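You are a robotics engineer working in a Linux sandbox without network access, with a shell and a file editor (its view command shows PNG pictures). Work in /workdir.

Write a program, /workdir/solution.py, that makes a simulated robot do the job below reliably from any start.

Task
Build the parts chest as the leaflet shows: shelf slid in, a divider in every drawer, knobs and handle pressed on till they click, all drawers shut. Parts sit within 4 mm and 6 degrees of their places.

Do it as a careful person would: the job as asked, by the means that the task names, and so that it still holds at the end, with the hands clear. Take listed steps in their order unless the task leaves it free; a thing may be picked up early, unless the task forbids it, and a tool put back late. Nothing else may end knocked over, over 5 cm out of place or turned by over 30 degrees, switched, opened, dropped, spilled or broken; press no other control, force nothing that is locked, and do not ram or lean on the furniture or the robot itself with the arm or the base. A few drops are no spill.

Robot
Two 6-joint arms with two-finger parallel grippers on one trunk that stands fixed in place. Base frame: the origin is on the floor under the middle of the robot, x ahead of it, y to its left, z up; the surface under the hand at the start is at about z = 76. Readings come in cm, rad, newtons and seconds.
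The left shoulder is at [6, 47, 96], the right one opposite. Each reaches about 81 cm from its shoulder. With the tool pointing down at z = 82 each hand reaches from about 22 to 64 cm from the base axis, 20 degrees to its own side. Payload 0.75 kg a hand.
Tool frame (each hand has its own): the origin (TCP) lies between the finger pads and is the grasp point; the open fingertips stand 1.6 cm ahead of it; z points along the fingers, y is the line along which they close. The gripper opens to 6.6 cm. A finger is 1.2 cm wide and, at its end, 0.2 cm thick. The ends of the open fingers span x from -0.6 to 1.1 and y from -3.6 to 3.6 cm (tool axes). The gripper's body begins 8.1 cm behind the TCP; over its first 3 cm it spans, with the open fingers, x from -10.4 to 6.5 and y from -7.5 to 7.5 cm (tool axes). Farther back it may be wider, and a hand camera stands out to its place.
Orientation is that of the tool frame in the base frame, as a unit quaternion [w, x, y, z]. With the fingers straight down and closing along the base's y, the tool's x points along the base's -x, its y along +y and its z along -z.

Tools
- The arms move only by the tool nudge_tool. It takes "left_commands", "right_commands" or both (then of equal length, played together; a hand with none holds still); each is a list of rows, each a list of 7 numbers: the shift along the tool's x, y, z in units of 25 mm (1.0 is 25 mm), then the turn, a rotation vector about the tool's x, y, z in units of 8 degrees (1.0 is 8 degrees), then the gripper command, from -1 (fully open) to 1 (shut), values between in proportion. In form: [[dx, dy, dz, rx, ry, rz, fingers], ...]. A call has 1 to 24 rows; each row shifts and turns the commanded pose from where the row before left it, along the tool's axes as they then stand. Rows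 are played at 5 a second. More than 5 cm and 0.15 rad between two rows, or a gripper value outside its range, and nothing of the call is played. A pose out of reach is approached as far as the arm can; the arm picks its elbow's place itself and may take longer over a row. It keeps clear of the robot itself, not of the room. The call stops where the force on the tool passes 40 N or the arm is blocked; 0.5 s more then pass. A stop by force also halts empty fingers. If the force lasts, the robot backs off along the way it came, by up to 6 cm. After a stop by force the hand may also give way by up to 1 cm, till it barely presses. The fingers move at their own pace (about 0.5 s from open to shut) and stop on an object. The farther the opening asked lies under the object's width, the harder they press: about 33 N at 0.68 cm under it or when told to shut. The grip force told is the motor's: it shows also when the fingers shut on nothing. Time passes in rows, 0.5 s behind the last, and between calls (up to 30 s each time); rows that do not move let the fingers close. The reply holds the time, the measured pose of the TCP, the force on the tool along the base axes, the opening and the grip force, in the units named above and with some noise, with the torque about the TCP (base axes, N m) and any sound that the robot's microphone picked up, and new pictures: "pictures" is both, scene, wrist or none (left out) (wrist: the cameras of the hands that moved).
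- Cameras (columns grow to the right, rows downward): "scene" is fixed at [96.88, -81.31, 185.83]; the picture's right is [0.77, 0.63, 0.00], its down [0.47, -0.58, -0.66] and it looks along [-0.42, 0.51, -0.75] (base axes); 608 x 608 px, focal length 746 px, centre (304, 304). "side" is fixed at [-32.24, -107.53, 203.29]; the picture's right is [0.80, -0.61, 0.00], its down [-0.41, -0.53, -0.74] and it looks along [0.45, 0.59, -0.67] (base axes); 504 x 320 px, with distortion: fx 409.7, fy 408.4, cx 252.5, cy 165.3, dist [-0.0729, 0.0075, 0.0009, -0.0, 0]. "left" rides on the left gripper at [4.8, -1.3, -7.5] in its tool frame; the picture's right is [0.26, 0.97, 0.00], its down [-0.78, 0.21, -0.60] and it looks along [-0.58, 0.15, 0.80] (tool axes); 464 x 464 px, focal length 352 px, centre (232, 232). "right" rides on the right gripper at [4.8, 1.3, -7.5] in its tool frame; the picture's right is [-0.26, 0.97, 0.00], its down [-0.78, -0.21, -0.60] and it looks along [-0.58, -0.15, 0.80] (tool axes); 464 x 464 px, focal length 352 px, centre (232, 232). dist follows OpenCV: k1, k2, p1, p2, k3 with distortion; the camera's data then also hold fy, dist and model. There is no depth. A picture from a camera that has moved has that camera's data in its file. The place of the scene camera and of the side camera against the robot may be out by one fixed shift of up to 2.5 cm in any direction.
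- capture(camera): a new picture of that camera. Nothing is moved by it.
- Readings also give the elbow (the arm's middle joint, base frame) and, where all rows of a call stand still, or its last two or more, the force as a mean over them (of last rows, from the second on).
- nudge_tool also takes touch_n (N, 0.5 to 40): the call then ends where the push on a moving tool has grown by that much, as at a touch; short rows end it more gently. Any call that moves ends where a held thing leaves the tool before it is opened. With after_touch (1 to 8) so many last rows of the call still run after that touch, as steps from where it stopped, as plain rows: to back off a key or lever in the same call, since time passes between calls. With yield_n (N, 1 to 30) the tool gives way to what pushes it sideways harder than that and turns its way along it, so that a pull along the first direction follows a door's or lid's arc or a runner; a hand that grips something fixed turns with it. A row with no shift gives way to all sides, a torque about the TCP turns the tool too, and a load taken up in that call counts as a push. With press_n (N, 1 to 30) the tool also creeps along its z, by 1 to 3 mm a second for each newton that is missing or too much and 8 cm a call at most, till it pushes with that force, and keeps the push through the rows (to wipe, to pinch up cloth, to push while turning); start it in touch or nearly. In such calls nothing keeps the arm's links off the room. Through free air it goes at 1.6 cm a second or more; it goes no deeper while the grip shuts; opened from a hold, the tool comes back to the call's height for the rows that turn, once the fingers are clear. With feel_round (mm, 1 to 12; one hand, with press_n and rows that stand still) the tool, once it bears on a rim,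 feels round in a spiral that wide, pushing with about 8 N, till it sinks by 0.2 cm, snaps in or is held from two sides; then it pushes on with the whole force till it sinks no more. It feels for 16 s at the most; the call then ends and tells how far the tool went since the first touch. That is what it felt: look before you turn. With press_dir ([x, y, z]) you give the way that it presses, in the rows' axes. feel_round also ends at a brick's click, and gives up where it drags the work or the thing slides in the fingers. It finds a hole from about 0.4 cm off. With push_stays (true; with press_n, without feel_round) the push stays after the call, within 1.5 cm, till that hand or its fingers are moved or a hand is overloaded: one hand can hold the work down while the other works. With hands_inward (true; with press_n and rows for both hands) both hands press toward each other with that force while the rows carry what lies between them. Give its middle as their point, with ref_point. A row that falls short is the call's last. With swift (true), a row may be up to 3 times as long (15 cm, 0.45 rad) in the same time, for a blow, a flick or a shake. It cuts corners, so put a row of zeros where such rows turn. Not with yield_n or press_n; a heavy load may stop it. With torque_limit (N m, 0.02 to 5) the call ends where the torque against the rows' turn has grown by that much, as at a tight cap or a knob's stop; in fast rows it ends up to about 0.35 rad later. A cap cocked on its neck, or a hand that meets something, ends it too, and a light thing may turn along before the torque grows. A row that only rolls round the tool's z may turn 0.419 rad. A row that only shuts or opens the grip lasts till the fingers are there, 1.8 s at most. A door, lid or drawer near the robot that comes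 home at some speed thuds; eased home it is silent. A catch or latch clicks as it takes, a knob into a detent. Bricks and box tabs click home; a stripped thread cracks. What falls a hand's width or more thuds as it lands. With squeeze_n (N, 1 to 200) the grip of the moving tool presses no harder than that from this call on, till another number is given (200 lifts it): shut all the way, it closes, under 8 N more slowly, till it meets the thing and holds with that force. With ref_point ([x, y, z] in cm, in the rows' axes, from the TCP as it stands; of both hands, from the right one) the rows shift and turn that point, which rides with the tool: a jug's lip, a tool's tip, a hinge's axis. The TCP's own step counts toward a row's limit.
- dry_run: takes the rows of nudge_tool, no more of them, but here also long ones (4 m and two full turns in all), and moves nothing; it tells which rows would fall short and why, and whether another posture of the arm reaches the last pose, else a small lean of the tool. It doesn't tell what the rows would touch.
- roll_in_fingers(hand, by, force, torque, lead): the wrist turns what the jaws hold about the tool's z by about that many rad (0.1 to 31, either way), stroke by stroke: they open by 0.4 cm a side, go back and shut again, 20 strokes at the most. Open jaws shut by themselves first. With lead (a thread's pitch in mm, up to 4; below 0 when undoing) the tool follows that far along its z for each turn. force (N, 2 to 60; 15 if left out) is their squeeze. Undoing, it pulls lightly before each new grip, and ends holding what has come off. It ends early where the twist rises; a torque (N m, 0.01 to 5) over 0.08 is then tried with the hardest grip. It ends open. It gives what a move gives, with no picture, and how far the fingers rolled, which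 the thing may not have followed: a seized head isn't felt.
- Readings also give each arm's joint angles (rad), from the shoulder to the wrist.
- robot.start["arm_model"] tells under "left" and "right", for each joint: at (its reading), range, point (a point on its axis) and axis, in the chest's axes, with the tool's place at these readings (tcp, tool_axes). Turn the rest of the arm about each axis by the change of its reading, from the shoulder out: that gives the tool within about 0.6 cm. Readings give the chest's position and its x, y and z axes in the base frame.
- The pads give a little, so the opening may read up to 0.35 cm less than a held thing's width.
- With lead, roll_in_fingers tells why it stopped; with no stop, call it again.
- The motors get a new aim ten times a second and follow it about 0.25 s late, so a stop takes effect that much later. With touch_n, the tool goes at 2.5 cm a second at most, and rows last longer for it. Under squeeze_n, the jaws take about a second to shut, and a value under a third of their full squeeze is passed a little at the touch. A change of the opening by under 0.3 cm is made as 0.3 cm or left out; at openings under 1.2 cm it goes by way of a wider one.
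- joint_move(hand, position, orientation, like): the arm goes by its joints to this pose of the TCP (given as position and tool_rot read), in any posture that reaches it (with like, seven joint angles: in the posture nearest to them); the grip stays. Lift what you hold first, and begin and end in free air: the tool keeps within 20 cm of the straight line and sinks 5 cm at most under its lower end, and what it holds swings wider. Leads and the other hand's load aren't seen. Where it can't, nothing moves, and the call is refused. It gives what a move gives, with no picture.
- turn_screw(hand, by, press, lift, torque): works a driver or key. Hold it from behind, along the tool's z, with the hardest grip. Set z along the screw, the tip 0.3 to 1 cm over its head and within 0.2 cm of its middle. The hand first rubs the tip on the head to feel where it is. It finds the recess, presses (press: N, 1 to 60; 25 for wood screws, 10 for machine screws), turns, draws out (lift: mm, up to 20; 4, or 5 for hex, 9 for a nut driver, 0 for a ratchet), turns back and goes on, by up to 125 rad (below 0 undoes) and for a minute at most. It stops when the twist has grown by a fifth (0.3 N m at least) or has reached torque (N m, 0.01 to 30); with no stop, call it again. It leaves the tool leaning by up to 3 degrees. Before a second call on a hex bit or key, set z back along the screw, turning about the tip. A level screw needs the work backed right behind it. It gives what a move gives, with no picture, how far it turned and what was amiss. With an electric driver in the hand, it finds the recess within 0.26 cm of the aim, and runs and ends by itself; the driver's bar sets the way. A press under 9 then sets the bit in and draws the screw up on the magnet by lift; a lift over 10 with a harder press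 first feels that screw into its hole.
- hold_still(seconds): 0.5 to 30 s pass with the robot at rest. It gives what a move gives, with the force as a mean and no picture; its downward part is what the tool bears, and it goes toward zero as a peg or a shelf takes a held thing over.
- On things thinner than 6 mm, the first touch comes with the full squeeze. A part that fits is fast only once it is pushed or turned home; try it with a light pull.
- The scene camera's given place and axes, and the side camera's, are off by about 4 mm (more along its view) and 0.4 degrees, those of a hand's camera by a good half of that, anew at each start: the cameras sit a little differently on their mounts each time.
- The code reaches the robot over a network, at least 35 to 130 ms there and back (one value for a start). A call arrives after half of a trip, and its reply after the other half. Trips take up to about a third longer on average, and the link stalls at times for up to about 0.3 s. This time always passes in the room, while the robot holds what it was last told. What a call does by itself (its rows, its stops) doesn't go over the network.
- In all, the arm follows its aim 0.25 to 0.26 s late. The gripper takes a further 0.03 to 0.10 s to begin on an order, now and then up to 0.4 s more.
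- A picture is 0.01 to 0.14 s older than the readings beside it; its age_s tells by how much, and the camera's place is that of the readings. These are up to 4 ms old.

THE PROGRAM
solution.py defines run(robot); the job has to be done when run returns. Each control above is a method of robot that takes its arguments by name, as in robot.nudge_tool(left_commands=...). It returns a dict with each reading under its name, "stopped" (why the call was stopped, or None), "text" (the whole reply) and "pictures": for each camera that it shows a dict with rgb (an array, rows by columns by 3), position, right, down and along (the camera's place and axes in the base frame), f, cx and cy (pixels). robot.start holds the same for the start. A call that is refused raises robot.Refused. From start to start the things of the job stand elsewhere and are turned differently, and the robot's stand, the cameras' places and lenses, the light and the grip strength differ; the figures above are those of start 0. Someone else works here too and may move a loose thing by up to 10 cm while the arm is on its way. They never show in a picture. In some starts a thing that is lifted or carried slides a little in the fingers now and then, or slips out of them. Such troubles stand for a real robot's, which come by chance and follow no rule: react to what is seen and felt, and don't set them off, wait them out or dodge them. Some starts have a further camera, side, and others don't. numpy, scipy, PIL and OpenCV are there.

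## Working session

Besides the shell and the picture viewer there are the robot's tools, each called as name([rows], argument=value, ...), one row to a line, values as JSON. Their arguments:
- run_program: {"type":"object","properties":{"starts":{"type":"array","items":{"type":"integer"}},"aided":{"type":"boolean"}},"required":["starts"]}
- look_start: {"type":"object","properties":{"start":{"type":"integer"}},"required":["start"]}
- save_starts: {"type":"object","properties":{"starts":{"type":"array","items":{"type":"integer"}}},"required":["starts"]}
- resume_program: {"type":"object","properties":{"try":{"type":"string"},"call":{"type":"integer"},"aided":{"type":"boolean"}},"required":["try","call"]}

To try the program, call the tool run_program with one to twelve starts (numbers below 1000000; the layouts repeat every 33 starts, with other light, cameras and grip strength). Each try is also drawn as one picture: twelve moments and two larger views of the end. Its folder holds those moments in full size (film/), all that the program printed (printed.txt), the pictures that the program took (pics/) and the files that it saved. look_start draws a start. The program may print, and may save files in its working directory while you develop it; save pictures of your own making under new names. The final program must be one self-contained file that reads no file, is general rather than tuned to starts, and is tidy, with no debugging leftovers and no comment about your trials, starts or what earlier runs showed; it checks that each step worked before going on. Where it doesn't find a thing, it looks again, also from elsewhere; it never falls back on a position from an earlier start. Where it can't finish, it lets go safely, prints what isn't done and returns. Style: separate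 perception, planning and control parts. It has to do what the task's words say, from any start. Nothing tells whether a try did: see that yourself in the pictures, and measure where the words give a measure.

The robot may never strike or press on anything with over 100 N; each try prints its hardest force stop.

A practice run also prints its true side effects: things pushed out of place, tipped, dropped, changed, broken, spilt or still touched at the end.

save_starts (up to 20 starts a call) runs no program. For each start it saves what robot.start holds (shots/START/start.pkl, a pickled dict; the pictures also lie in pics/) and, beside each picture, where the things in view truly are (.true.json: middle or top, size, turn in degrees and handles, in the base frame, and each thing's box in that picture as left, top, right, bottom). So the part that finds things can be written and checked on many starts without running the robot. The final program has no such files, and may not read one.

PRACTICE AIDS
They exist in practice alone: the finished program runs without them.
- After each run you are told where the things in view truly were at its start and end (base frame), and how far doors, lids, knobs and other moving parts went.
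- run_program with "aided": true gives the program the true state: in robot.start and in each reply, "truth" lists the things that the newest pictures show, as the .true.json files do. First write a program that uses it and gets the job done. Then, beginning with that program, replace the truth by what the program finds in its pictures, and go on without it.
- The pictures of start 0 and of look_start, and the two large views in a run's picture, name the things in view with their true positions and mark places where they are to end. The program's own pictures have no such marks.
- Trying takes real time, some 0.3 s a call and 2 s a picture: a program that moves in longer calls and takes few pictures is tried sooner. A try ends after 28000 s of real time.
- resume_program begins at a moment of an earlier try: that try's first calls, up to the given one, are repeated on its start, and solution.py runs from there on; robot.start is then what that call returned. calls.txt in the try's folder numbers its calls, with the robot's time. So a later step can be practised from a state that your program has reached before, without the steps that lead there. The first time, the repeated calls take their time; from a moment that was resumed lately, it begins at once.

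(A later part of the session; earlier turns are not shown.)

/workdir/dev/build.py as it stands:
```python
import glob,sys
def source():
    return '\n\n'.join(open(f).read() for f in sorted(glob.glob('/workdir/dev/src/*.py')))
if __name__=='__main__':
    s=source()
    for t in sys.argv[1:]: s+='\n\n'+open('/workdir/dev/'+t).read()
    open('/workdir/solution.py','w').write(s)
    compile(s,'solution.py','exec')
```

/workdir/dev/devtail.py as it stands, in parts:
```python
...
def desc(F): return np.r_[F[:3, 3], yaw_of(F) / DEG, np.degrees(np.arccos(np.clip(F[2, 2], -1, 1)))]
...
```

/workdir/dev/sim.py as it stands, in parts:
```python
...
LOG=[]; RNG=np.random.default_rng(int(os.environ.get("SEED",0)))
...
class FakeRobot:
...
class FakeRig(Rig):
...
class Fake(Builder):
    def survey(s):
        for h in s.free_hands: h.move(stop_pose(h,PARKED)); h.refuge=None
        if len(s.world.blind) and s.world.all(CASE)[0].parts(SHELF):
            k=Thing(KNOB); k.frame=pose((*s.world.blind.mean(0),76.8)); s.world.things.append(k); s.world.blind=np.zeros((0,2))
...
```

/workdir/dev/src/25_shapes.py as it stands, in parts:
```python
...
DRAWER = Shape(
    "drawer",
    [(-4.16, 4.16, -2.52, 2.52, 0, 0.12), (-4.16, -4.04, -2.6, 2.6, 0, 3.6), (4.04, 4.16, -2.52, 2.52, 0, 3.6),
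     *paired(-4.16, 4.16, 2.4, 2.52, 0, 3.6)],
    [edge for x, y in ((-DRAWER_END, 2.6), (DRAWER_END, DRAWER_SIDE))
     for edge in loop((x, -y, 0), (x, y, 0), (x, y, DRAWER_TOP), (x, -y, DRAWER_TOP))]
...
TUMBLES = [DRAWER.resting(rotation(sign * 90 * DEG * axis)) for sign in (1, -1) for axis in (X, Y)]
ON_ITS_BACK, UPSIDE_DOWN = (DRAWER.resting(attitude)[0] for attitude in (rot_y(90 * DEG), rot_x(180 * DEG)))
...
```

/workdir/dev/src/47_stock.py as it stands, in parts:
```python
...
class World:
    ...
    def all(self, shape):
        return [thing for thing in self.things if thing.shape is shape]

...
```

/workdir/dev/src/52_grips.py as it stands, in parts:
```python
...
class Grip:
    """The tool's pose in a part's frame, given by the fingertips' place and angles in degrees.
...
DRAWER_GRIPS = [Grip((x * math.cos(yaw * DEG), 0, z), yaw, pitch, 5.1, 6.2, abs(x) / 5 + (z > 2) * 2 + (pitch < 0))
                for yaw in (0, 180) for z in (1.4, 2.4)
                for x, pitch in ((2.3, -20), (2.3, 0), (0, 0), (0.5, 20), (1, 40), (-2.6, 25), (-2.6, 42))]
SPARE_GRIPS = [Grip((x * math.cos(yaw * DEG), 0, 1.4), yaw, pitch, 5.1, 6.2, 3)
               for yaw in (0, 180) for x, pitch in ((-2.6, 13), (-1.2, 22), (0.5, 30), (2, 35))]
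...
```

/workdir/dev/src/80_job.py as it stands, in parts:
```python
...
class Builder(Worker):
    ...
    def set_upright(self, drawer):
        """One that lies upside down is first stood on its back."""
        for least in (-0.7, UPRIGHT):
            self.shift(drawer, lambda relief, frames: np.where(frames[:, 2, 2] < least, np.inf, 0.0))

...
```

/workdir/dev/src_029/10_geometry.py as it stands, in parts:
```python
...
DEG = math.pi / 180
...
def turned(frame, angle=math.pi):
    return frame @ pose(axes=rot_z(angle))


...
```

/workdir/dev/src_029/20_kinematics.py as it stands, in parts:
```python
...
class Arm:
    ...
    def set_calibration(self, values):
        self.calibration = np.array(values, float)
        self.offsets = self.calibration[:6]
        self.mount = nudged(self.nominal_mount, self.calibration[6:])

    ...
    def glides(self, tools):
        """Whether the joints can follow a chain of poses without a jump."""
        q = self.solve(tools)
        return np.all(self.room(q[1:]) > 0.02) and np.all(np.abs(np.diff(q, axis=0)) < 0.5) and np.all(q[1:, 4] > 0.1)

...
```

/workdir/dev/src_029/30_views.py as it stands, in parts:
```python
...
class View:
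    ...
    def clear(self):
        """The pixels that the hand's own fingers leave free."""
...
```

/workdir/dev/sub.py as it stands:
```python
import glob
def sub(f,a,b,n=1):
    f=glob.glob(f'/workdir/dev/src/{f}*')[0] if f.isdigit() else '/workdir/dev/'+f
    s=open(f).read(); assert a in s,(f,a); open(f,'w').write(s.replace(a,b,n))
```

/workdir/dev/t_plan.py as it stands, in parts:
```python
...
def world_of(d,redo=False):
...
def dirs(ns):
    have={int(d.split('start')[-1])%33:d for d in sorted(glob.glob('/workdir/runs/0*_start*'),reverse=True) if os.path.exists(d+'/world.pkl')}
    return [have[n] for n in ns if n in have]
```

```bash
cd /workdir/dev; cat > t_ov.py <<'EOF'
from sim import *
kind=sys.argv[2]
for d in dirs(list(eval('np.r_['+sys.argv[1]+']'))):
  for k in (0,3):
    LOG.clear(); n=int(d.split('start')[-1]); w,arms=world_of(d)
    rig=FakeRig(FakeRobot(n)); EDGE[0]=w.edge
    for s,h in rig.hands.items(): h.arm.set_calibration(arms[s].calibration)
    b=Fake(rig); b.world=b.stations.world=w; t=time.process_time(); b.survey()
    D=w.all(DRAWER)[k]; D.frame=turned(D.frame,RNG.uniform(-3,3))@{'o':UPSIDE_DOWN,'e':ON_ITS_BACK,'f':TUMBLES[3][0],'s':TUMBLES[0][0]}[kind]; p=desc(D.frame)
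    try: b.set_upright(D); res='ok'
    except Failure as e: res=f'{e}'
    sys.stdout.write(f"{n} {k} {p} {res} {time.process_time()-t:.0f}s {[l[5:].split('[')[0]+l.split(']')[1] for l in LOG if l.startswith('TAKE')]}\n"); sys.stdout.flush()
EOF
(timeout 280 python3 t_ov.py 0:4 o > /tmp/a 2>&1 &  timeout 280 python3 t_ov.py 4:8 o > /tmp/b 2>&1; wait); cat /tmp/a /tmp/b
```

```text
0 0 [ 47.55  34.51  79.6   40.67 180.  ] ok 1s ['drawer left  0 0 0.0 [ 47.55  34.51  79.6   40.67 180.  ', 'drawer left  0 42 0.0 [ 53.33  49.98  79.6  -59.59 180.  ', 'drawer left  0 42 0.0 [53.29 50.23 80.16 90.83 90.  ']
0 3 [ 60.13  31.12  79.6  154.28 180.  ] ok 2s ['drawer left  180 20 0.0 [ 60.13  31.12  79.6  154.28 180.  ', 'drawer left  0 42 0.0 [ 53.15  49.91  79.6  -60.27 180.  ', 'drawer left  0 42 0.0 [53.37 50.29 80.16 90.39 90.  ']
1 0 [ 58.88  11.75  79.6  114.02 180.  ] ok 1s ['drawer left  180 20 0.0 [ 58.88  11.75  79.6  114.02 180.  ', 'drawer left  0 42 0.0 [ 49.89  30.01  79.6  -89.51 180.  ', 'drawer left  0 42 0.0 [ 49.84  29.57  80.16 -90.13  90.  ']
1 3 [ 42.99  19.51  79.6  120.79 180.  ] ok 1s ['drawer left  180 0 0.0 [ 42.99  19.51  79.6  120.79 180.  ', 'drawer left  0 42 0.0 [  43.53   21.86   79.6  -120.22  180.  ', 'drawer left  0 40 0.0 [42.87 22.4  80.16 59.91 90.  ']
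2 0 [ 48.06  11.25  79.6  147.94 180.  ] ok 1s ['drawer left  180 20 0.0 [ 48.06  11.25  79.6  147.94 180.  ', 'drawer left  0 42 0.0 [ 42.19  14.15  79.6   29.63 180.  ', 'drawer left  0 40 0.0 [  43.11   13.6    80.16 -120.48   90.  ']
2 3 [ 61.79  10.16  79.6   86.98 180.  ] no way to bring the drawer where it is needed 4s []
3 0 [ 67.51  40.85  79.6   24.42 180.  ] ok 3s ['drawer left  0 42 0.0 [ 67.51  40.85  79.6   24.42 180.  ', 'drawer left  0 20 0.0 [64.63 38.98 80.16 30.36 90.  ', 'drawer left  0 40 0.0 [ 55.17  46.45  80.16 119.65  90.  ']
3 3 [  44.74   43.1    79.6  -121.82  180.  ] ok 1s ['drawer left  0 42 0.0 [  44.74   43.1    79.6  -121.82  180.  ', 'drawer left  0 42 0.0 [ 44.24  43.89  80.16 -89.47  90.  ']
4 0 [ 55.08  24.64  79.6   58.76 180.  ] ok 3s ['drawer left  180 20 0.0 [ 55.08  24.64  79.6   58.76 180.  ', 'drawer left  0 42 0.0 [ 53.68  49.98  79.6  -59.59 180.  ', 'drawer left  0 0 0.0 [53.64 50.23 80.16 90.83 90.  ', 'drawer left  0 40 0.0 [ 54.61  50.52  80.16 120.46  90.  ']
4 3 [ 44.03  43.83  79.6  118.95 180.  ] ok 1s ['drawer left  0 42 0.0 [ 44.03  43.83  79.6  118.95 180.  ', 'drawer left  0 42 0.0 [ 43.72  43.89  80.16 -89.61  90.  ']
5 0 [ 57.93  21.63  79.6  111.43 180.  ] ok 1s ['drawer left  180 20 0.0 [ 57.93  21.63  79.6  111.43 180.  ', 'drawer left  0 42 0.0 [ 51.89  32.01  79.6  -89.51 180.  ', 'drawer left  0 42 0.0 [ 51.84  31.57  80.16 -90.13  90.  ']
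5 3 [ 41.11  29.    79.6  124.09 180.  ] ok 1s ['drawer left  0 42 0.0 [ 41.11  29.    79.6  124.09 180.  ', 'drawer left  0 40 0.0 [40.63 28.3  80.16 59.78 90.  ']
6 0 [ 58.54  11.83  79.6   77.43 180.  ] no way to bring the drawer where it is needed 4s []
6 3 [ 41.65   8.56  79.6  100.41 180.  ] ok 1s ['drawer left  180 0 0.0 [ 41.65   8.56  79.6  100.41 180.  ', 'drawer left  0 42 0.0 [ 44.17  12.09  79.6    0.35 180.  ', 'drawer left  0 42 0.0 [  43.3    13.43   80.16 -120.13   90.  ']
7 0 [ 47.38   8.63  79.6  172.93 180.  ] ok 1s ['drawer left  180 20 0.0 [ 47.38   8.63  79.6  172.93 180.  ', 'drawer left  0 42 0.0 [ 47.79  38.11  79.6  -89.94 180.  ', 'drawer left  0 40 0.0 [47.49 38.08 80.16 90.36 90.  ']
7 3 [  54.16   17.94   79.6  -132.81  180.  ] ok 1s ['drawer left  180 20 0.0 [  54.16   17.94   79.6  -132.81  180.  ', 'drawer left  0 50 0.0 [ 49.53  38.13  79.6  -90.25 180.  ', 'drawer left  0 40 0.0 [49.54 38.29 80.16 90.53 90.  ']
```

```bash
cd /workdir/dev; cat > ed.py <<'EOF'
from sub import sub
sub('52', '''OVERTURNED_GRIPS = [Grip((x * math.cos(yaw * DEG), 0, 1.8), yaw, pitch, 5.1, 6.2, 2, resting=UPSIDE_DOWN)
                    for yaw in (0, 180) for x, pitch in ((0, 0), (0.5, 20), (-2.6, 42), (-2.6, 50))]
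''', '''OVERTURNED_GRIPS = [Grip(grip.tips, grip.yaw, grip.pitch, grip.width, grip.opening, grip.cost, resting=UPSIDE_DOWN)
                    for grip in DRAWER_GRIPS + SPARE_GRIPS]
''')
EOF
python3 ed.py; (timeout 280 python3 t_ov.py 2:3 o > /tmp/a 2>&1 &  timeout 280 python3 t_ov.py 6:7 o > /tmp/b 2>&1; wait); cut -c1-150 /tmp/a /tmp/b; grep -n "FAILURE" ../runs/029_start200/log.txt | cut -c1-220; cat lg.sh
```

```text
2 0 [ 48.06  11.25  79.6   45.9  180.  ] ok 1s ['drawer left  0 40 0.0 [ 48.06  11.25  79.6   45.9  180.  ', 'drawer left  0 42 0.0 [40.82 13.08 80.16
2 3 [ 61.79  10.16  79.6  115.82 180.  ] ok 2s ['drawer left  180 25 0.0 [ 61.79  10.16  79.6  115.82 180.  ', 'drawer left  0 40 0.0 [ 50.33  43.74  
6 0 [ 58.54  11.83  79.6   54.46 180.  ] no way to bring the drawer where it is needed 4s []
6 3 [ 41.65   8.56  79.6  -89.12 180.  ] ok 1s ['drawer left  0 25 0.0 [ 41.65   8.56  79.6  -89.12 180.  ', 'drawer left  0 42 0.0 [40.68 11.26 80.16
285:[305] FAILURE stopped in row 11 (left hand): the held thing left the tool; the commanded pose is now the measured one fit_divider>store_drawers>shift>carry>put>travel_and_look>travel>go>follow>follow>run  cpu34 w389
337:[370] FAILURE the drawer is not where it was fit_divider>shift>carry>take>close_on>measure  cpu44 w490
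1155:[1413] FAILURE the left hand cannot reach [58.6  1.1 80.3] fit_drawer>slide_in>move>bear>rows_along>joints_for  cpu135 w1688
1254:[1540] FAILURE the left hand cannot reach [60.6 -0.7 80.2] fit_drawer>slide_in>move>bear>rows_along>joints_for  cpu149 w1851
1279:[1592] FAILURE stopped in row 3 (right hand): the held thing left the tool; the commanded pose is now the measured one fit_drawer>open_up>shift>carry>put>travel_and_look>travel>go>follow>follow>run  cpu153 w1921
1378:[1710] FAILURE no clear path for the right hand fit_drawer>open_up>shift>shift>carry>put>travel_and_look>travel>go>plan_path>plan_path  cpu166 w2065
1394:[1712] FAILURE no clear path to put down the handle regroup>put_down  cpu167 w2068
1410:[1714] FAILURE no clear path to put down the handle regroup>put_down  cpu168 w2071
1426:[1716] FAILURE no clear path to put down the handle regroup>put_down  cpu169 w2075
1442:[1718] FAILURE no clear path to put down the handle regroup>put_down  cpu170 w2078
1458:[1720] FAILURE no clear path to put down the handle regroup>put_down  cpu171 w2082
1474:[1722] FAILURE no clear path to put down the handle regroup>put_down  cpu172 w2085
#!/bin/bash
# lg.sh RUN [from to [level]]  level 0: steps, 1: +takes, 2: +details, 3: all
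case ${4:-1} in
0) P='FAILURE\|NOPATH\|MAKE\|Trace\|Error';;
1) P='FAILURE\|NOPATH\|MAKE\|Trace\|Error\|TAKE\|PUT\|=====\|PUSH HOME\|peek';;
2) P='FAILURE\|NOPATH\|MAKE\|Trace\|Error\|TAKE\|PUT\|=====\|PUSH\|ENTERED\|seated\|measure\|hold \|found\|SLID\|DOWN\|closed\|FACING\|MEET';;
*) P='.';;
esac
cat /workdir/runs/$1/log.txt | awk -v a=${2:-0} -v b=${3:-99999} '{n=substr($1,2)+0; if(n>=a&&n<=b)print}' | grep "$P" | sed -E 's/(\.[0-9]{2})[0-9]+/\1/g;s/  */ /g;s/\[ /[/g;s/ \]/]/g;s/-?0\.( |\])/0\1/g;s/ None$//;s/===== /= /;s/^\[([0-9]+)\]/\1/' | cut -c1-${W:-140}
```

```bash
cd /workdir/dev; cat src/60_control.py src/75_docking.py
```

```text
# ---------------------------------------------------------------------------
# Control: one hand, steered in its true pose against friction and sag
# ---------------------------------------------------------------------------

FRICTION_LAG = np.array([0.0045, 0.011, 0.0035, 0.004, 0.002, 0.004])
MOVE_COST = np.array([4.0, 10.0, 4.0, 4.0, 3.0, 2.0])
STIFFNESS = np.array([85.0, 180.0, 250.0, 45.0, 90.0, 20.0]) * 100
MAX_ROWS = 24


class Hand:
    """Keeps track of where a hand is and where its motors aim, and moves it.

    held is the thing in it, hold that thing's frame in the tool's and origin the pose at which it was lifted.
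    refuge is a pose in free air to which the hand can go straight back.
    """

    def __init__(self, rig, side, start):
        self.rig, self.side = rig, side
        self.arm = Arm(side, start)
        self.read(start)
        self.aim = self.motors.copy()
        self.sag, self.push, self.lead = np.zeros((3, 6))
        self.set_opening(self.opening)
        self.held = self.hold = self.grip = self.origin = self.refuge = None

    def read(self, reply):
        self.motors = self.arm.motor_angles(reply)
        self.opening = reply[self.side + "_opening"]

    @property
    def q(self):
        return self.motors + self.arm.offsets

    @property
    def tool(self):
        return self.arm.forward(self.q)

    @property
    def body(self):
        return body_balls(self.arm, self.tool, self.opening)

    def feels_thing(self):
        return max(0.03, self.grip.width - 0.45) < self.opening < self.grip.width + self.grip.slack + 0.25

    def joints_for(self, tools):
        q = self.arm.solve(np.array(tools))
        if np.any(self.arm.room(q) < -0.03):
            raise Failure(f"the {self.side} hand cannot reach {np.round(tools[-1][:3, 3], 1)}")
        return q

    def rows_through(self, aims):
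        """Rows that take the motors' aim through these joint angles."""
        rows, last = [], self.arm.forward(self.aim)
        for aim in aims:
            goal = self.arm.forward(aim)
            whole = difference(last, goal)
            parts = int(max(np.linalg.norm(whole[:3]) / 4.9, np.linalg.norm(whole[3:]) / 0.147)) + 1
            for _ in range(parts):
                step = np.r_[last[:3, :3].T @ whole[:3] / 2.5, last[:3, :3].T @ whole[3:] / (8 * DEG)]
                rows.append([*map(float, step / parts), self.fingers])
                last = nudged(last, whole / parts)
            self.aim = aim
        return rows

    def aims_along(self, path):
        """Motor aims for a path of true joint angles: each leads its joint by what friction holds back."""
        aims, last = [], self.q
        lead = np.clip(self.aim + self.sag - self.push - self.motors, -FRICTION_LAG, FRICTION_LAG)
        for q in path:
            moving = np.abs(q - last) > 0.0007
            lead = np.where(moving, FRICTION_LAG * np.sign(q - last), 0.6 * lead)
            aims.append(q - self.arm.offsets - self.sag + self.push + lead)
            last = np.where(moving, q, last)
        self.lead = lead
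        return aims

    def learn_sag(self, share):
        """Joints that were led to their place show by their miss how far they hang."""
        led = np.abs(self.lead) >= FRICTION_LAG
        self.sag += np.where(led, share, 0.0) * (self.motors - self.aim + self.lead - self.sag)

    def rows_along(self, legs):
        """Rows along legs of true tool poses, with a pause after each."""
        aims = iter(self.aims_along(self.joints_for(np.vstack(legs))))
        return [row for leg in legs for row in self.rows_through([next(aims) for _ in leg]) + self.still(1)]

    def follow(self, legs, **options):
        return self.rig.follow({self: legs}, **options)

    def move(self, goal, step=2.0, **options):
        return self.follow([straight(self.tool, goal, step)], **options)

    def bear(self, goals, step):
        """Moves through poses at which the hand may be held up, so that its misses tell nothing of its sag."""
        legs = [straight(start, end, step) for start, end in zip([self.tool, *goals], goals)]
        self.rig.run({self: self.rows_along(legs)})

    def still(self, count):
        return [[0.0] * 6 + [self.fingers]] * count

    def correction(self, goal, within, point, loose, turn):
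        """The cheapest change of the joints that takes a point of the tool to its place; None if it is there.

        Along the direction loose the point may be farther off.
        """
        scale = np.diag([0, 0, 0, 1 / turn, 1 / turn, 1 / turn])
        scale[:3, :3] = (np.eye(3) - 0.7 * np.outer(loose, loose)) / within
        here = self.tool @ pose(point)
        miss = scale @ difference(here, goal @ pose(point))
        if np.linalg.norm(miss[:3]) < 1 and np.linalg.norm(miss[3:]) < 1:
            return None
        slopes = scale @ self.arm.jacobian(self.q, here[:3, 3])
        return np.linalg.solve(slopes.T @ slopes + np.diag((6 * MOVE_COST) ** 2), slopes.T @ miss)

    def steer(self, goal, within, tries, step=2.0, point=FINGERTIP, loose=0 * Z, turn=1.0 * DEG):
        """Moves to a pose and corrects until a point of the tool is that near its place."""
        if distance(self.tool, goal) > 0.5:
            self.move(goal, step)
        for _ in range(tries):
            change = self.correction(goal, within, point, loose, turn)
            if change is None:
                return
            self.rig.run({self: self.rows_through(self.aims_along([self.q + change]))})
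            self.learn_sag(0.5)

    def rows_to_push(self, force, point):
        """Rows that offset the motors' aim so that the tool exerts a force at a point."""
        push = self.arm.jacobian(self.q, point)[:3].T @ force / STIFFNESS
        aims = [self.aim + (push - self.push) * share for share in (1 / 3, 2 / 3, 1)]
        self.push = push
        return self.rows_through(aims)

    def rows_to_twist(self, turn, point):
        """Rows that turn the tool to and fro about a point."""
        change = np.linalg.solve(self.arm.jacobian(self.q, point), np.r_[0, 0, 0, turn])
        return self.rows_through([self.aim + change * share for share in (0.5, 1, 0, -1, 0, 1, 0, -1, -0.5, 0)])

    def feel_round(self, way):
        """Presses lightly one way and circles until what the hand holds sinks in."""
        direction = [*map(float, way @ self.tool[:3, :3])]
        self.rig.play({self: self.still(2)}, press_n=9, feel_round=4, press_dir=direction)
        log("FEEL", extras(self.rig.robot.last))
        self.aim = self.motors.copy()

    def set_opening(self, width):
        self.fingers = float(np.clip(1 - 2 * width / FULL_OPENING, -1, 1))

    def open_to(self, width, **options):
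        self.set_opening(width)
        return self.rig.play({self: self.still(1)}, **options)

    def release(self):
        opening = max(self.grip.opening, self.opening + 0.7)
        self.held = self.hold = self.grip = None
        self.open_to(opening)

    def look(self):
        return self.rig.look(self)[0]

    def move_and_look(self, goal, step=2.0):
        return self.rig.views(self.move(goal, step, rest=1, pictures="wrist"))[0]


class Rig:
    """The robot with both its hands, and the count of the clicks that it has heard."""

    def __init__(self, robot):
        self.robot, self.clicks = robot, 0
        self.hands = {side: Hand(self, side, robot.start) for side in SIDES}

    def play(self, rows, pictures="none", **options):
        """Plays rows of one or both hands, in as many calls as that takes, until one is stopped."""
        count = max(map(len, rows.values()))
        rows = {hand: own + hand.still(count - len(own)) for hand, own in rows.items()}
        for first in range(0, count, MAX_ROWS):
            commands = {hand.side + "_commands": own[first:first + MAX_ROWS] for hand, own in rows.items()}
            last = first + MAX_ROWS >= count
            try:
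                reply = self.robot.nudge_tool(**commands, pictures=pictures if last else "none", **options)
            except self.robot.Refused as refusal:
                reply = dict(self.robot.hold_still(seconds=0.5), stopped=f"refused: {refusal}")
            self.clicks += "snap" in reply["text"]
            for hand in self.hands.values():
                hand.read(reply)
            if reply["stopped"] or "out of reach" in reply["text"]:
                for hand in rows:
                    hand.aim, hand.push = hand.motors.copy(), np.zeros(6)
                reply["stopped"] = reply["stopped"] or "out of reach"
                break
        return reply

    def run(self, rows, **options):
        """Plays rows that nothing should stop."""
        reply = self.play(rows, **options)
        if reply["stopped"]:
            raise Failure(reply["stopped"])
        return reply

    def follow(self, paths, rest=0, **options):
        """Moves one or both hands along legs of tool poses."""
        reply = self.run({hand: hand.rows_along(legs) + hand.still(rest) for hand, legs in paths.items()}, **options)
        for hand in paths:
            hand.learn_sag(0.7)
        return reply

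    def views(self, reply):
        return [View(reply["pictures"][side], hand.arm, hand.motors, hand.opening)
                for side, hand in self.hands.items() if side in reply["pictures"]]

    def look(self, *hands):
        return self.views(self.run({hand: hand.still(1) for hand in hands}, pictures="wrist"))
# ---------------------------------------------------------------------------
# Control: bringing a held part into its seat by sight
# ---------------------------------------------------------------------------

DITHER = [(0, 0), (0, 0), (0, 0), (1, 0), (-1, 0), (0, 1), (0, -1), (2, 0), (-2, 0)]
RIM_DEPTH = 0.1


class Docking:
    """Steers the part in a hand to its seat on a target that stands on the bench or is in the other hand.

    way is the direction in which it goes in, tips are its foremost points and lead is their middle. The two
    arms' ideas of the room differ a little: anchor is the target's frame as the part's own hand sees it.
    skew is how much farther along the camera's line of sight the part has been felt to be than it looks.
    """

    def __init__(self, worker, hand, target, seat, way, *tips):
        self.worker, self.hand, self.part, self.target = worker, hand, hand.held, target
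        self.seat, self.way, self.tips, self.lead = seat, way, np.array(tips, float), np.mean(tips, axis=0)
        self.anchor, self.doubt, self.skew = target.frame, 2.0, 0 * Z
        self.other = worker.other(hand)
        self.watched = self.other.held is target

    def goal(self, offset):
        """The tool's pose with the part at an offset from its seat."""
        return self.anchor @ shifted(self.seat, offset - self.skew) @ inverse(self.hand.hold)

    def reaches(self, offset):
        return self.hand.arm.room(self.hand.arm.solve(self.goal(offset))) > 0

    def tip_offsets(self):
        """How far the tips are from their seated places, along the target's axes."""
        self.follow_target()
        here = inverse(self.anchor) @ self.hand.tool @ self.hand.hold
        return apply(here, self.tips) - apply(self.seat, self.tips) + self.skew

    def offset(self):
        return self.tip_offsets().mean(0)

    def follow_target(self):
        if self.other.held is self.target:
            frame = self.other.tool @ self.other.hold
            self.anchor, self.target.frame = frame @ inverse(self.target.frame) @ self.anchor, frame

    def post_watcher(self, offsets, sights, bearings):
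        """Sends the free hand to look at some points of the target, best along one of the bearings."""
        hand, watcher, worker = self.hand, self.other, self.worker
        tools = [self.goal(offset) for offset in offsets]
        blockers = Solids(worker.world.placed(self.part) + self.part.placed(tools[0] @ hand.hold)
                          + [(hand_shape(round(hand.opening, 1)), tools[0])])
        bodies = [body_balls(hand.arm, tool, hand.opening) for tool in [hand.tool] + tools]
        with contextlib.suppress(NoWay):
            goal = plan_watch(watcher.arm, worker.relief(), blockers, bodies, apply(self.anchor, sights),
                              [self.anchor[:3, :3] @ unit(bearing) for bearing in bearings])
            log("WATCH", dd(self.anchor, goal @ watcher.arm.mount)[:3])
            worker.go(watcher, goal, FULL_OPENING)
            self.watched = True

    def sight(self, spread):
        """Measures the part and the target in the pictures of both hands; returns the pictures."""
        hand, other, part, target = self.hand, self.other, self.part, self.target
        views = self.worker.rig.look(*[hand, other][:1 + self.watched])
        self.follow_target()
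        part.frame = hand.tool @ hand.hold
        slides = held_ways(part.shape, hand.tool, part.frame, 0.15, 2 * DEG)
        moves = (held_ways(target.shape, other.tool, target.frame, 0.15, 2 * DEG) if other.held is target
                 else level_ways(spread, 8 * spread * DEG) + tilting_ways(0.06, 0.15 * DEG))
        apart, none = free_ways(0.15 * self.doubt, 0.35 * DEG * self.doubt), np.zeros((6, 6))
        part_ways, target_ways = np.vstack([slides, none, none]), np.vstack([none, moves, none])
        anchor_ways = np.vstack([none, moves, ways_about(apart, part.frame, self.anchor)])
        sightings = []
        for view in views:
            if view.arm is hand.arm:
                pair = [(part.look, part.frame, part_ways), (target.look, self.anchor, anchor_ways)]
            else:
                pair = [(part.look, target.frame @ inverse(self.anchor) @ part.frame,
                         np.vstack([slides, none, -apart])), (target.look, target.frame, target_ways)]
            others = self.worker.blockers(view, part, target)
            sightings += [(shape, frame, view, others + [before[:2]], ways)
                          for (shape, frame, ways), before in zip(pair, pair[::-1])]
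        mix, qualities = fit_together(sightings)
        for view, pair in zip(views, zip(qualities[::2], qualities[1::2])):
            holder = hand if view.arm is hand.arm else other
            support, count = pair[holder is other]
            if holder.held and support < 0.5 and count >= 12:
                self.worker.measure_hold(holder, view)
                raise Failure(f"the {holder.held.shape.name} has slid in the fingers")
        if not any(support > 0.55 and count >= 10 for support, count in qualities[1::2]):
            raise Failure(f"the {target.shape.name} is not seen where it was")
        part.frame = nudged(part.frame, mix @ part_ways)
        target.frame, self.anchor = nudged(target.frame, mix @ target_ways), nudged(self.anchor, mix @ anchor_ways)
        if not self.watched:
            target.frame = self.anchor
        hand.hold = inverse(hand.tool) @ part.frame
        if other.held is target:
            other.hold = inverse(other.tool) @ target.frame
        self.doubt = max(0.5, self.doubt / 2)
        report(self, views)
        return views

    def move(self, *offsets, step=0.8):
        self.follow_target()
        self.hand.bear([self.goal(offset) for offset in offsets], step)

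    def steer(self, offset):
        """Moves the part to an offset from its seat, with its leading point exactly on the line."""
        self.follow_target()
        self.hand.steer(self.goal(offset), 0.06, 6, 0.8, apply(self.hand.hold, self.lead),
                        self.anchor[:3, :3] @ self.way, 0.6 * DEG)
        log("steer", self.offset() - offset)

    def feel_depth(self, error):
        """Only one camera sees a knob, and judges its distance poorly: a pin that bears on the rim tells it better."""
        eye = apply(inverse(self.anchor) @ self.hand.tool, self.hand.arm.mount[:3, 3])
        ray = apply(self.seat, self.lead) + self.offset() - eye
        self.skew = self.skew + ray * np.clip(error, -0.15, 0.4) / (ray @ self.way)
        log("skew", self.skew)

    def attempts(self, mouth, entry, play):
        """Takes the leading point into the mouth, which lies that far before the seat, time after time.

        entry lists the points of its way in, told from the mouth; it is lined up at the first. Pauses whenever
        the leading point is seen well past the mouth and the tips are off their way by less than play.
        """
        sideways = np.array([axis for axis in np.eye(3) if axis @ self.way == 0])
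        entry, door = np.array(entry, float), -mouth * self.way

        def astray():
            return np.linalg.norm((self.tip_offsets() - entry[-1] - (line - door) / 2) @ sideways.T, axis=1).max()

        def entered():
            self.sight(0.25)
            depth = (self.offset() - door) @ self.way
            log("ENTERED", round(depth, 2), "of", entry[-1] @ self.way, ((self.tip_offsets() - entry[-1]) @ sideways.T).ravel())
            return depth > 0.5 * entry[-1] @ self.way and astray() < play

        for dither in DITHER:
            line = door + 0.4 * play * (dither @ sideways)
            for back, spread in ((0.5, 0.25), (0, 0.1)):
                self.sight(spread)
                self.steer(line + entry[0] - back * self.way)
            self.move(*line + entry[1:], step=0.4)
            inside = entered()
            if not inside and self.part.shape is HANDLE and astray() < play:
                self.hand.feel_round(self.anchor[:3, :3] @ self.way)
                inside = entered()
            if inside:
                yield
            elif self.part.shape is KNOB:
                self.feel_depth(RIM_DEPTH - (self.offset() - door) @ self.way)
            self.hand.move(self.goal(self.offset() - self.way * ((self.offset() - door) @ self.way + 1.2)), 0.8)
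        raise Failure(f"the {self.part.shape.name} does not go in")

    def enter(self, mouth, entry, play):
        next(self.attempts(mouth, entry, play))

    def press(self, forces, twist=0.0):
        hands = [self.hand] + [self.other] * (self.other.held is self.target)
        point = apply(self.hand.tool @ self.hand.hold, self.lead)
        return self.worker.press(hands, self.anchor[:3, :3] @ self.way, point, forces, twist)

    def leave(self, short, *retreat):
        """Lets go of the part, which is that much short of its seat, and draws the hand back by way of some offsets."""
        hand = self.hand
        self.worker.world.fit(self.part, self.target, self.seat, -short * self.way)
        stops = [hand.arm.within_reach(shifted(hand.tool, offset)) for offset in retreat]
        hand.refuge = stops[-1]
        hand.release()
        for stop in stops:
            hand.move(stop)
```

```bash
cd /workdir/dev; W=170 ./lg.sh 029_start200 1540 1713 2 | grep -v "confirm\|sighting" | tail -60; cat src/50_relief.py
```

```text
1618 = pushing a shelf home cpu155 w1962
1618 PUSH HOME shelf left 0 36 0.0 1.65
1619 measure case [53.77 -9.42 76.14 -61.78 0.12] [0.99 -0.15 0.14 0.07 0.1 0.12] 0.68 105
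1619 seated shelf [-1.36 0.02 -0.02 0 0 -0.24] 0.64 54 [-0.72 0.02 -0.08]
1627 PUSH HOME shelf left 0 36 0.0 2.00
1628 measure case [53.72 -9.58 76.16 -61.37 0.05] [0.11 -0.12 0.16 0.03 -0.04 0.41] 0.59 98
1628 seated shelf [-0.52 -0.03 0.03 0 0 0.24] 0.67 65 [-0.1 -0.09 0.02]
1635 PUSH HOME shelf left 0 36 0.0 2.04
1636 measure case [54.01 -9.83 76.39 -60.27 1.79] [0.36 0.13 0.39 -1.78 0.21 1.1] 0.92 100
1636 seated shelf [0.07 0.03 0.02 0 -0.03 0.88] 0.83 62 [0.04 -0.05 0.02]
1636 = pushing a drawer home cpu157 w1976
1636 PUSH HOME drawer left 0 36 0.0 1.80
1637 measure case [53.99 -9.78 76.5 -61.17 2.06] [-0.05 0.02 0.5 -2.06 0.1 -0.91] 0.93 120
1637 seated drawer [-0.33 -0.11 0.07 0 -0.03 0.76] 0.84 74 [-0.1 -0.14 0.24]
1642 PUSH HOME drawer left 0 36 0.0 1.77
1643 measure case [54.16 -9.99 76.5 -59.68 1.82] [0.27 0.04 0.5 -1.82 0.1 1.49] 0.9 140
1643 seated drawer [-0.15 0.03 0.08 0 0 0.12] 0.82 69 [0.02 0.02 0.24]
1643 = fitting a drawer cpu158 w1983
1643 TAKE drawer left [-2.6 0 1.4] 0 42 0.0 [52.18 48.11 76. 88.78 0]
1644 measure drawer [52.16 48.02 76.04 88.64 0.08] [-0.09 0.01 0.04 0.06 0.05 -0.14] 0.85 123
1649 measure drawer [52.21 48.04 76.05 88.32 0.06] [0.02 -0.05 0.05 -0.05 0.04 -0.33] 0.84 129
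1652 closed 5.1
1654 hold drawer [-0.1 -0.09 0 -0.36 0.34 -1.05] 0.83 121 2
1672 ENTERED 0.26 of 1.1 [0.12 0.09]
1682 ENTERED 1.36 of 1.1 [0.08 0.06]
1684 SLID [-2.4 -0.1 0.1] -2.68
1687 = pushing a drawer home cpu164 w2044
1687 PUSH HOME drawer left 0 36 0.0 2.96
1689 measure case [54.59 -11.09 76.43 -65. 3.02] [0.05 0.03 -0.05 0.04 -0.4 0.39] 0.94 154
1689 seated drawer [-2.37 0.05 0.1 -0.02 0.08 -1.47] 0.87 85 [-2.24 0.05 -0.05]
1696 PUSH HOME drawer left 0 36 0.0 2.96
1697 measure case [54.72 -11.31 76.45 -65.67 3.] [0.26 0.02 -0.03 0.04 -0.3 -0.69] 0.91 163
1697 seated drawer [-0.19 -0.02 0.13 -0.01 0.07 -1.41] 0.89 71 [0.08 0.07 -0.06]
1697 = fitting a drawer cpu164 w2050
1697 MAKE WAY handle
1697 TAKE handle right [1.75 4. 0.26] 180 -25.0 0.0 [45.34 -13.82 76.62 -103.23 93.5]
1701 measure handle [45.27 -14.11 76.63 -101.25 93.51] [0.03 0 0.3 1.94 -0.01 -0.12] 0.87 39
1704 measure handle [45.29 -14.13 76.63 -101.87 93.52] [0.01 -0.02 0.01 -0.15 -0.02 0.04] 0.83 32
1707 closed 0.78
1710 hold handle [-0.76 0.11 -0.3 -0.34 1.95 1.27] 0.87 23 1
1710 PUT handle [46.25 -49.45 76.62 -90 93.5]
1710 NOPATH right True p[41. -15. 79.] z[0.1 0.4 -0.9] q[0.6 0.5 1.9 0.6 0.5 1.9] clear[] gap48
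1710 NOPATH p[42. -52. 80] z[0 0.5 -0.9] q[-0.4 0.5 1.9 0.5 1. 0.9] clear[1.4] gap79
1710 FAILURE no clear path for the right hand fit_drawer>open_up>shift>shift>carry>put>travel_and_look>travel>go>plan_path>plan_path cpu166 w2065
1712 PUT handle [57.52 -21.79 76.62 -120 93.5]
1712 NOPATH right True p[41. -15. 79.] z[0.1 0.4 -0.9] q[0.6 0.5 1.9 0.6 0.5 1.9] clear[] gap48
1712 NOPATH p[53. -22. 80] z[0.2 0.4 -0.9] q[0.4 0.6 1.6 0.5 0.6 2.1] clear[1.4] gap57
1712 PUT handle [42.25 -17.45 76.62 -90 93.5]
1712 NOPATH right True p[41. -15. 79.] z[0.1 0.4 -0.9] q[0.6 0.5 1.9 0.6 0.5 1.9] clear[] gap48
1712 NOPATH p[38. -20 80] z[0 0.5 -0.9] q[0.5 0.4 2. 0.8 0.6 1.5] clear[0.6] gap52
1712 PUT handle [52.25 -21.45 76.62 -90 93.5]
1712 NOPATH right True p[41. -15. 79.] z[0.1 0.4 -0.9] q[0.6 0.5 1.9 0.6 0.5 1.9] clear[] gap48
1712 NOPATH p[48. -24. 80] z[0 0.5 -0.9] q[0.3 0.6 1.7 0.6 0.8 1.5] clear[1.4] gap58
1712 PUT handle [62.25 -19.45 76.62 -90 93.5]
1712 NOPATH right True p[41. -15. 79.] z[0.1 0.4 -0.9] q[0.6 0.5 1.9 0.6 0.5 1.9] clear[] gap48
1712 NOPATH p[58. -22. 80] z[0 0.5 -0.9] q[0.3 0.9 1. 0.5 1.1 1.7] clear[1.4] gap59
1712 PUT handle [48.46 1.27 76.62 -150 93.5]
1712 NOPATH right True p[41. -15. 79.] z[0.1 0.4 -0.9] q[0.6 0.5 1.9 0.6 0.5 1.9] clear[] gap48
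1712 NOPATH p[45. 4. 80] z[0.4 0.2 -0.9] q[1. 0.9 1. -0.3 0.8 -2.5] clear[1.4] gap31
1712 FAILURE no clear path to put down the handle regroup>put_down cpu167 w2068
# ---------------------------------------------------------------------------
# Planning: what is in the way
# ---------------------------------------------------------------------------


class Relief:
    """The height of all that stands on the bench, on a grid. A standing handle topples easily and gets more room."""

    CELL, CORNER, SIZE = 0.2, np.array([26.0, -80.0]), (310, 780)

    def __init__(self, world, *without):
        self.edge, self.things = world.edge, [thing for thing in world.things if thing not in without]
        self.heights = np.maximum(self.patches(world.clutter, 60, 15), self.patches(world.blind, 2 * KNOB_RADIUS, 3))
        slabs = []
        for shape, frame in world.placed(*without):
            boxes = zip(shape.centres, shape.halves)
            if shape is LEAFLET:
                boxes = [((4, 0, z), (4, 21, 1)) for z in range(1, 31, 2)]
            elif shape is DRAWER:
                boxes = [(shape.middle, shape.high - shape.middle)]
            elif shape is HANDLE and frame[2, 2] > 0.5:
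                boxes = [(shape.middle, shape.high - shape.middle + (1.0, 1.0, 0.3))]
            for centre, half in boxes:
                corners = apply(frame, centre + half * np.array(list(itertools.product((-1, 1), repeat=3))))
                slabs.append((corners[:, 2].max() - TABLE_Z, corners[:, :2]))
        standing = np.zeros_like(self.heights)
        for height, outline in sorted(slabs, key=lambda slab: slab[0]):
            cells = np.round((outline - self.CORNER) / self.CELL * 16).astype(np.int32)
            cv2.fillConvexPoly(standing, cv2.convexHull(cells), float(height), shift=4)
        self.heights = np.maximum(self.heights, standing)
        self.widened = {}

    def patches(self, places, height, size):
        heights = np.zeros(self.SIZE[::-1], np.float32)
        heights[tuple(self.cells(places)[::-1])] = height
        return cv2.dilate(heights, np.ones((size, size), np.uint8))

    def cells(self, points):
        return [np.clip((points[..., axis] - self.CORNER[axis]) / self.CELL + 0.5, 0, self.SIZE[axis] - 1)
                .astype(np.int32) for axis in (0, 1)]

    def under(self, points, reach):
        """The greatest height within a level distance of each point."""
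        radius = round(reach / self.CELL)
        if radius not in self.widened:
            disc = cv2.getStructuringElement(cv2.MORPH_ELLIPSE, (2 * radius + 1,) * 2)
            self.widened[radius] = cv2.dilate(self.heights, disc)
        columns, rows = self.cells(points)
        return self.widened[radius][rows, columns]

    def rise(self, frames, points, margin, radius=0.0, floor=0.0, droop=0.0):
        """How far each frame has to be raised for balls round these of its points to keep a margin from the things.

        Above things they keep droop more; from the bare bench they need only keep the distance floor.
        """
        points = apply_each(frames, points)
        heights = self.under(points, margin + radius)
        needed = np.where(heights > 0, heights + margin + droop, floor)
        return TABLE_Z + radius + np.max(needed - points[..., 2], axis=1)

    def hand_rise(self, tools, opening, margin, floor=0.0):
        return np.maximum(self.rise(tools, finger_points(round(opening, 1)), margin, floor=floor),
                          self.rise(tools, BALLS, 0.3 + margin, BALL_RADIUS, 0.5))

    def clears(self, frames, points, margin, floor=0.0):
        return self.rise(frames, points, margin, floor=floor) <= 0

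    def clears_hand(self, tools, opening, margin, floor=0.0):
        return self.hand_rise(tools, opening, margin, floor) <= 0

    def crowding(self, tools, opening):
        """A cost for the hand's nearness to things, infinite where it would touch them."""
        costs = np.where(self.clears_hand(tools, opening, 0.0), 4.0, np.inf)
        for margin, cost in ((0.4, 1.2), (1.0, 0.0)):
            fits = np.flatnonzero(costs < np.inf)
            costs[fits[self.clears_hand(tools[fits], opening, margin)]] = cost
        return costs
```

```bash
cd /workdir/dev; cat > ed.py <<'EOF'
from sub import sub
sub('56', '''        """The end and the poses above it that are in free air and in a clear line with it."""
''', '''        """The end and the poses above it that are in free air and in a clear line with it.

        A start that seems to touch something is left straight upward.
        """
        hemmed = end is start and not clear(end[None], 0.0, [width])[0]
''')
sub('56', '''        return ([end] * bool(clear(end[None], margin)[0])
                + [line[-1] for line in lines if arm.glides(line) and clear(line[1:], 0.0, [width]).all()])
''', '''        lines = [line for line in lines if clear(line[1:], 0.0, [width]).all()
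                 or hemmed and np.allclose(line[-1, :2, 3], end[:2, 3], atol=0.3)]
        return [end] * bool(clear(end[None], margin)[0]) + [line[-1] for line in lines if arm.glides(line)]
''')
EOF
python3 ed.py; (timeout 500 python3 sim.py 0:5 a > /tmp/a 2>&1 &  timeout 500 python3 sim.py 20:25 b > /tmp/b 2>&1; wait); cut -c1-200 /tmp/a /tmp/b
```

```text
0 cas2 she1 dra38 div6 kno7 han2 86s 897 ok room5 way0 lifts 2,2 H[8, 15, 8, 2, 11] E[0, 0]  
1 she1 dra26 div6 kno9 cas1 han1 49s 745 ok room1 way0 lifts 2 H[7, 3, 19, 0, 3] E[0, 0]  
2 she1 dra24 div6 kno10 cas2 han1 48s 767 ok room1 way0 lifts 2,2 H[3, 5, 21, 0, 1] E[0, 1]  
3 dra26 cas3 kno10 she1 div6 han1 65s 778 ok room0 way2 lifts 2,2,2 H[1, 8, 9, 10, 4] E[0, 0]  
4 han2 cas2 she1 dra24 div6 kno9 57s 751 ok room1 way0 lifts 2,2 H[0, 6, 10, 10, 4] E[0, 0]  
20 cas3 she1 dra25 div6 kno8 han2 53s 770 ok room2 way1 lifts 2,2,2 H[9, 2, 14, 0, 6] E[6, 6]  
21 kno11 cas3 she1 dra36 div6 han1 78s 932 ok room2 way1 lifts 2,2,2 H[2, 14, 11, 0, 15] E[0, 3]  
22 dra32 cas4 she1 div6 kno7 han2 93s 864 ok room2 way3 lifts 2,2,2,2 H[7, 3, 10, 10, 8] E[2, 4]  
23 cas3 she1 dra24 div6 kno8 han1 49s 742 ok room0 way0 lifts 2,2,2 H[8, 5, 14, 0, 3] E[0, 0]  
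24 cas3 she1 div6 dra23 kno9 han1 53s 766 ok room1 way0 lifts 6,2,2 H[6, 4, 16, 0, 3] E[0, 0]  
```

```bash
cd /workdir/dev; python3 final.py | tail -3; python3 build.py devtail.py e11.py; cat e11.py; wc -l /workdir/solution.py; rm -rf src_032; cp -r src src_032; df -h /workdir | tail -1
```

```text
unused []
undefined set()
lines 3377 over 120: 0 max 120
def experiment(rig):
    b = Builder(rig)
    try: b.build(); b.let_go()
    finally:
        pickle.dump([(s.name, F) for s, F in b.world.placed()], open('end.pkl', 'wb'))
        n = open('log.txt').read().count('FAILURE')
        print(len(CALLS), 'calls', n, 'failures; left', len(b.undone()))
3515 /workdir/solution.py
/dev/vda        252G   27G   55G  34% /
```

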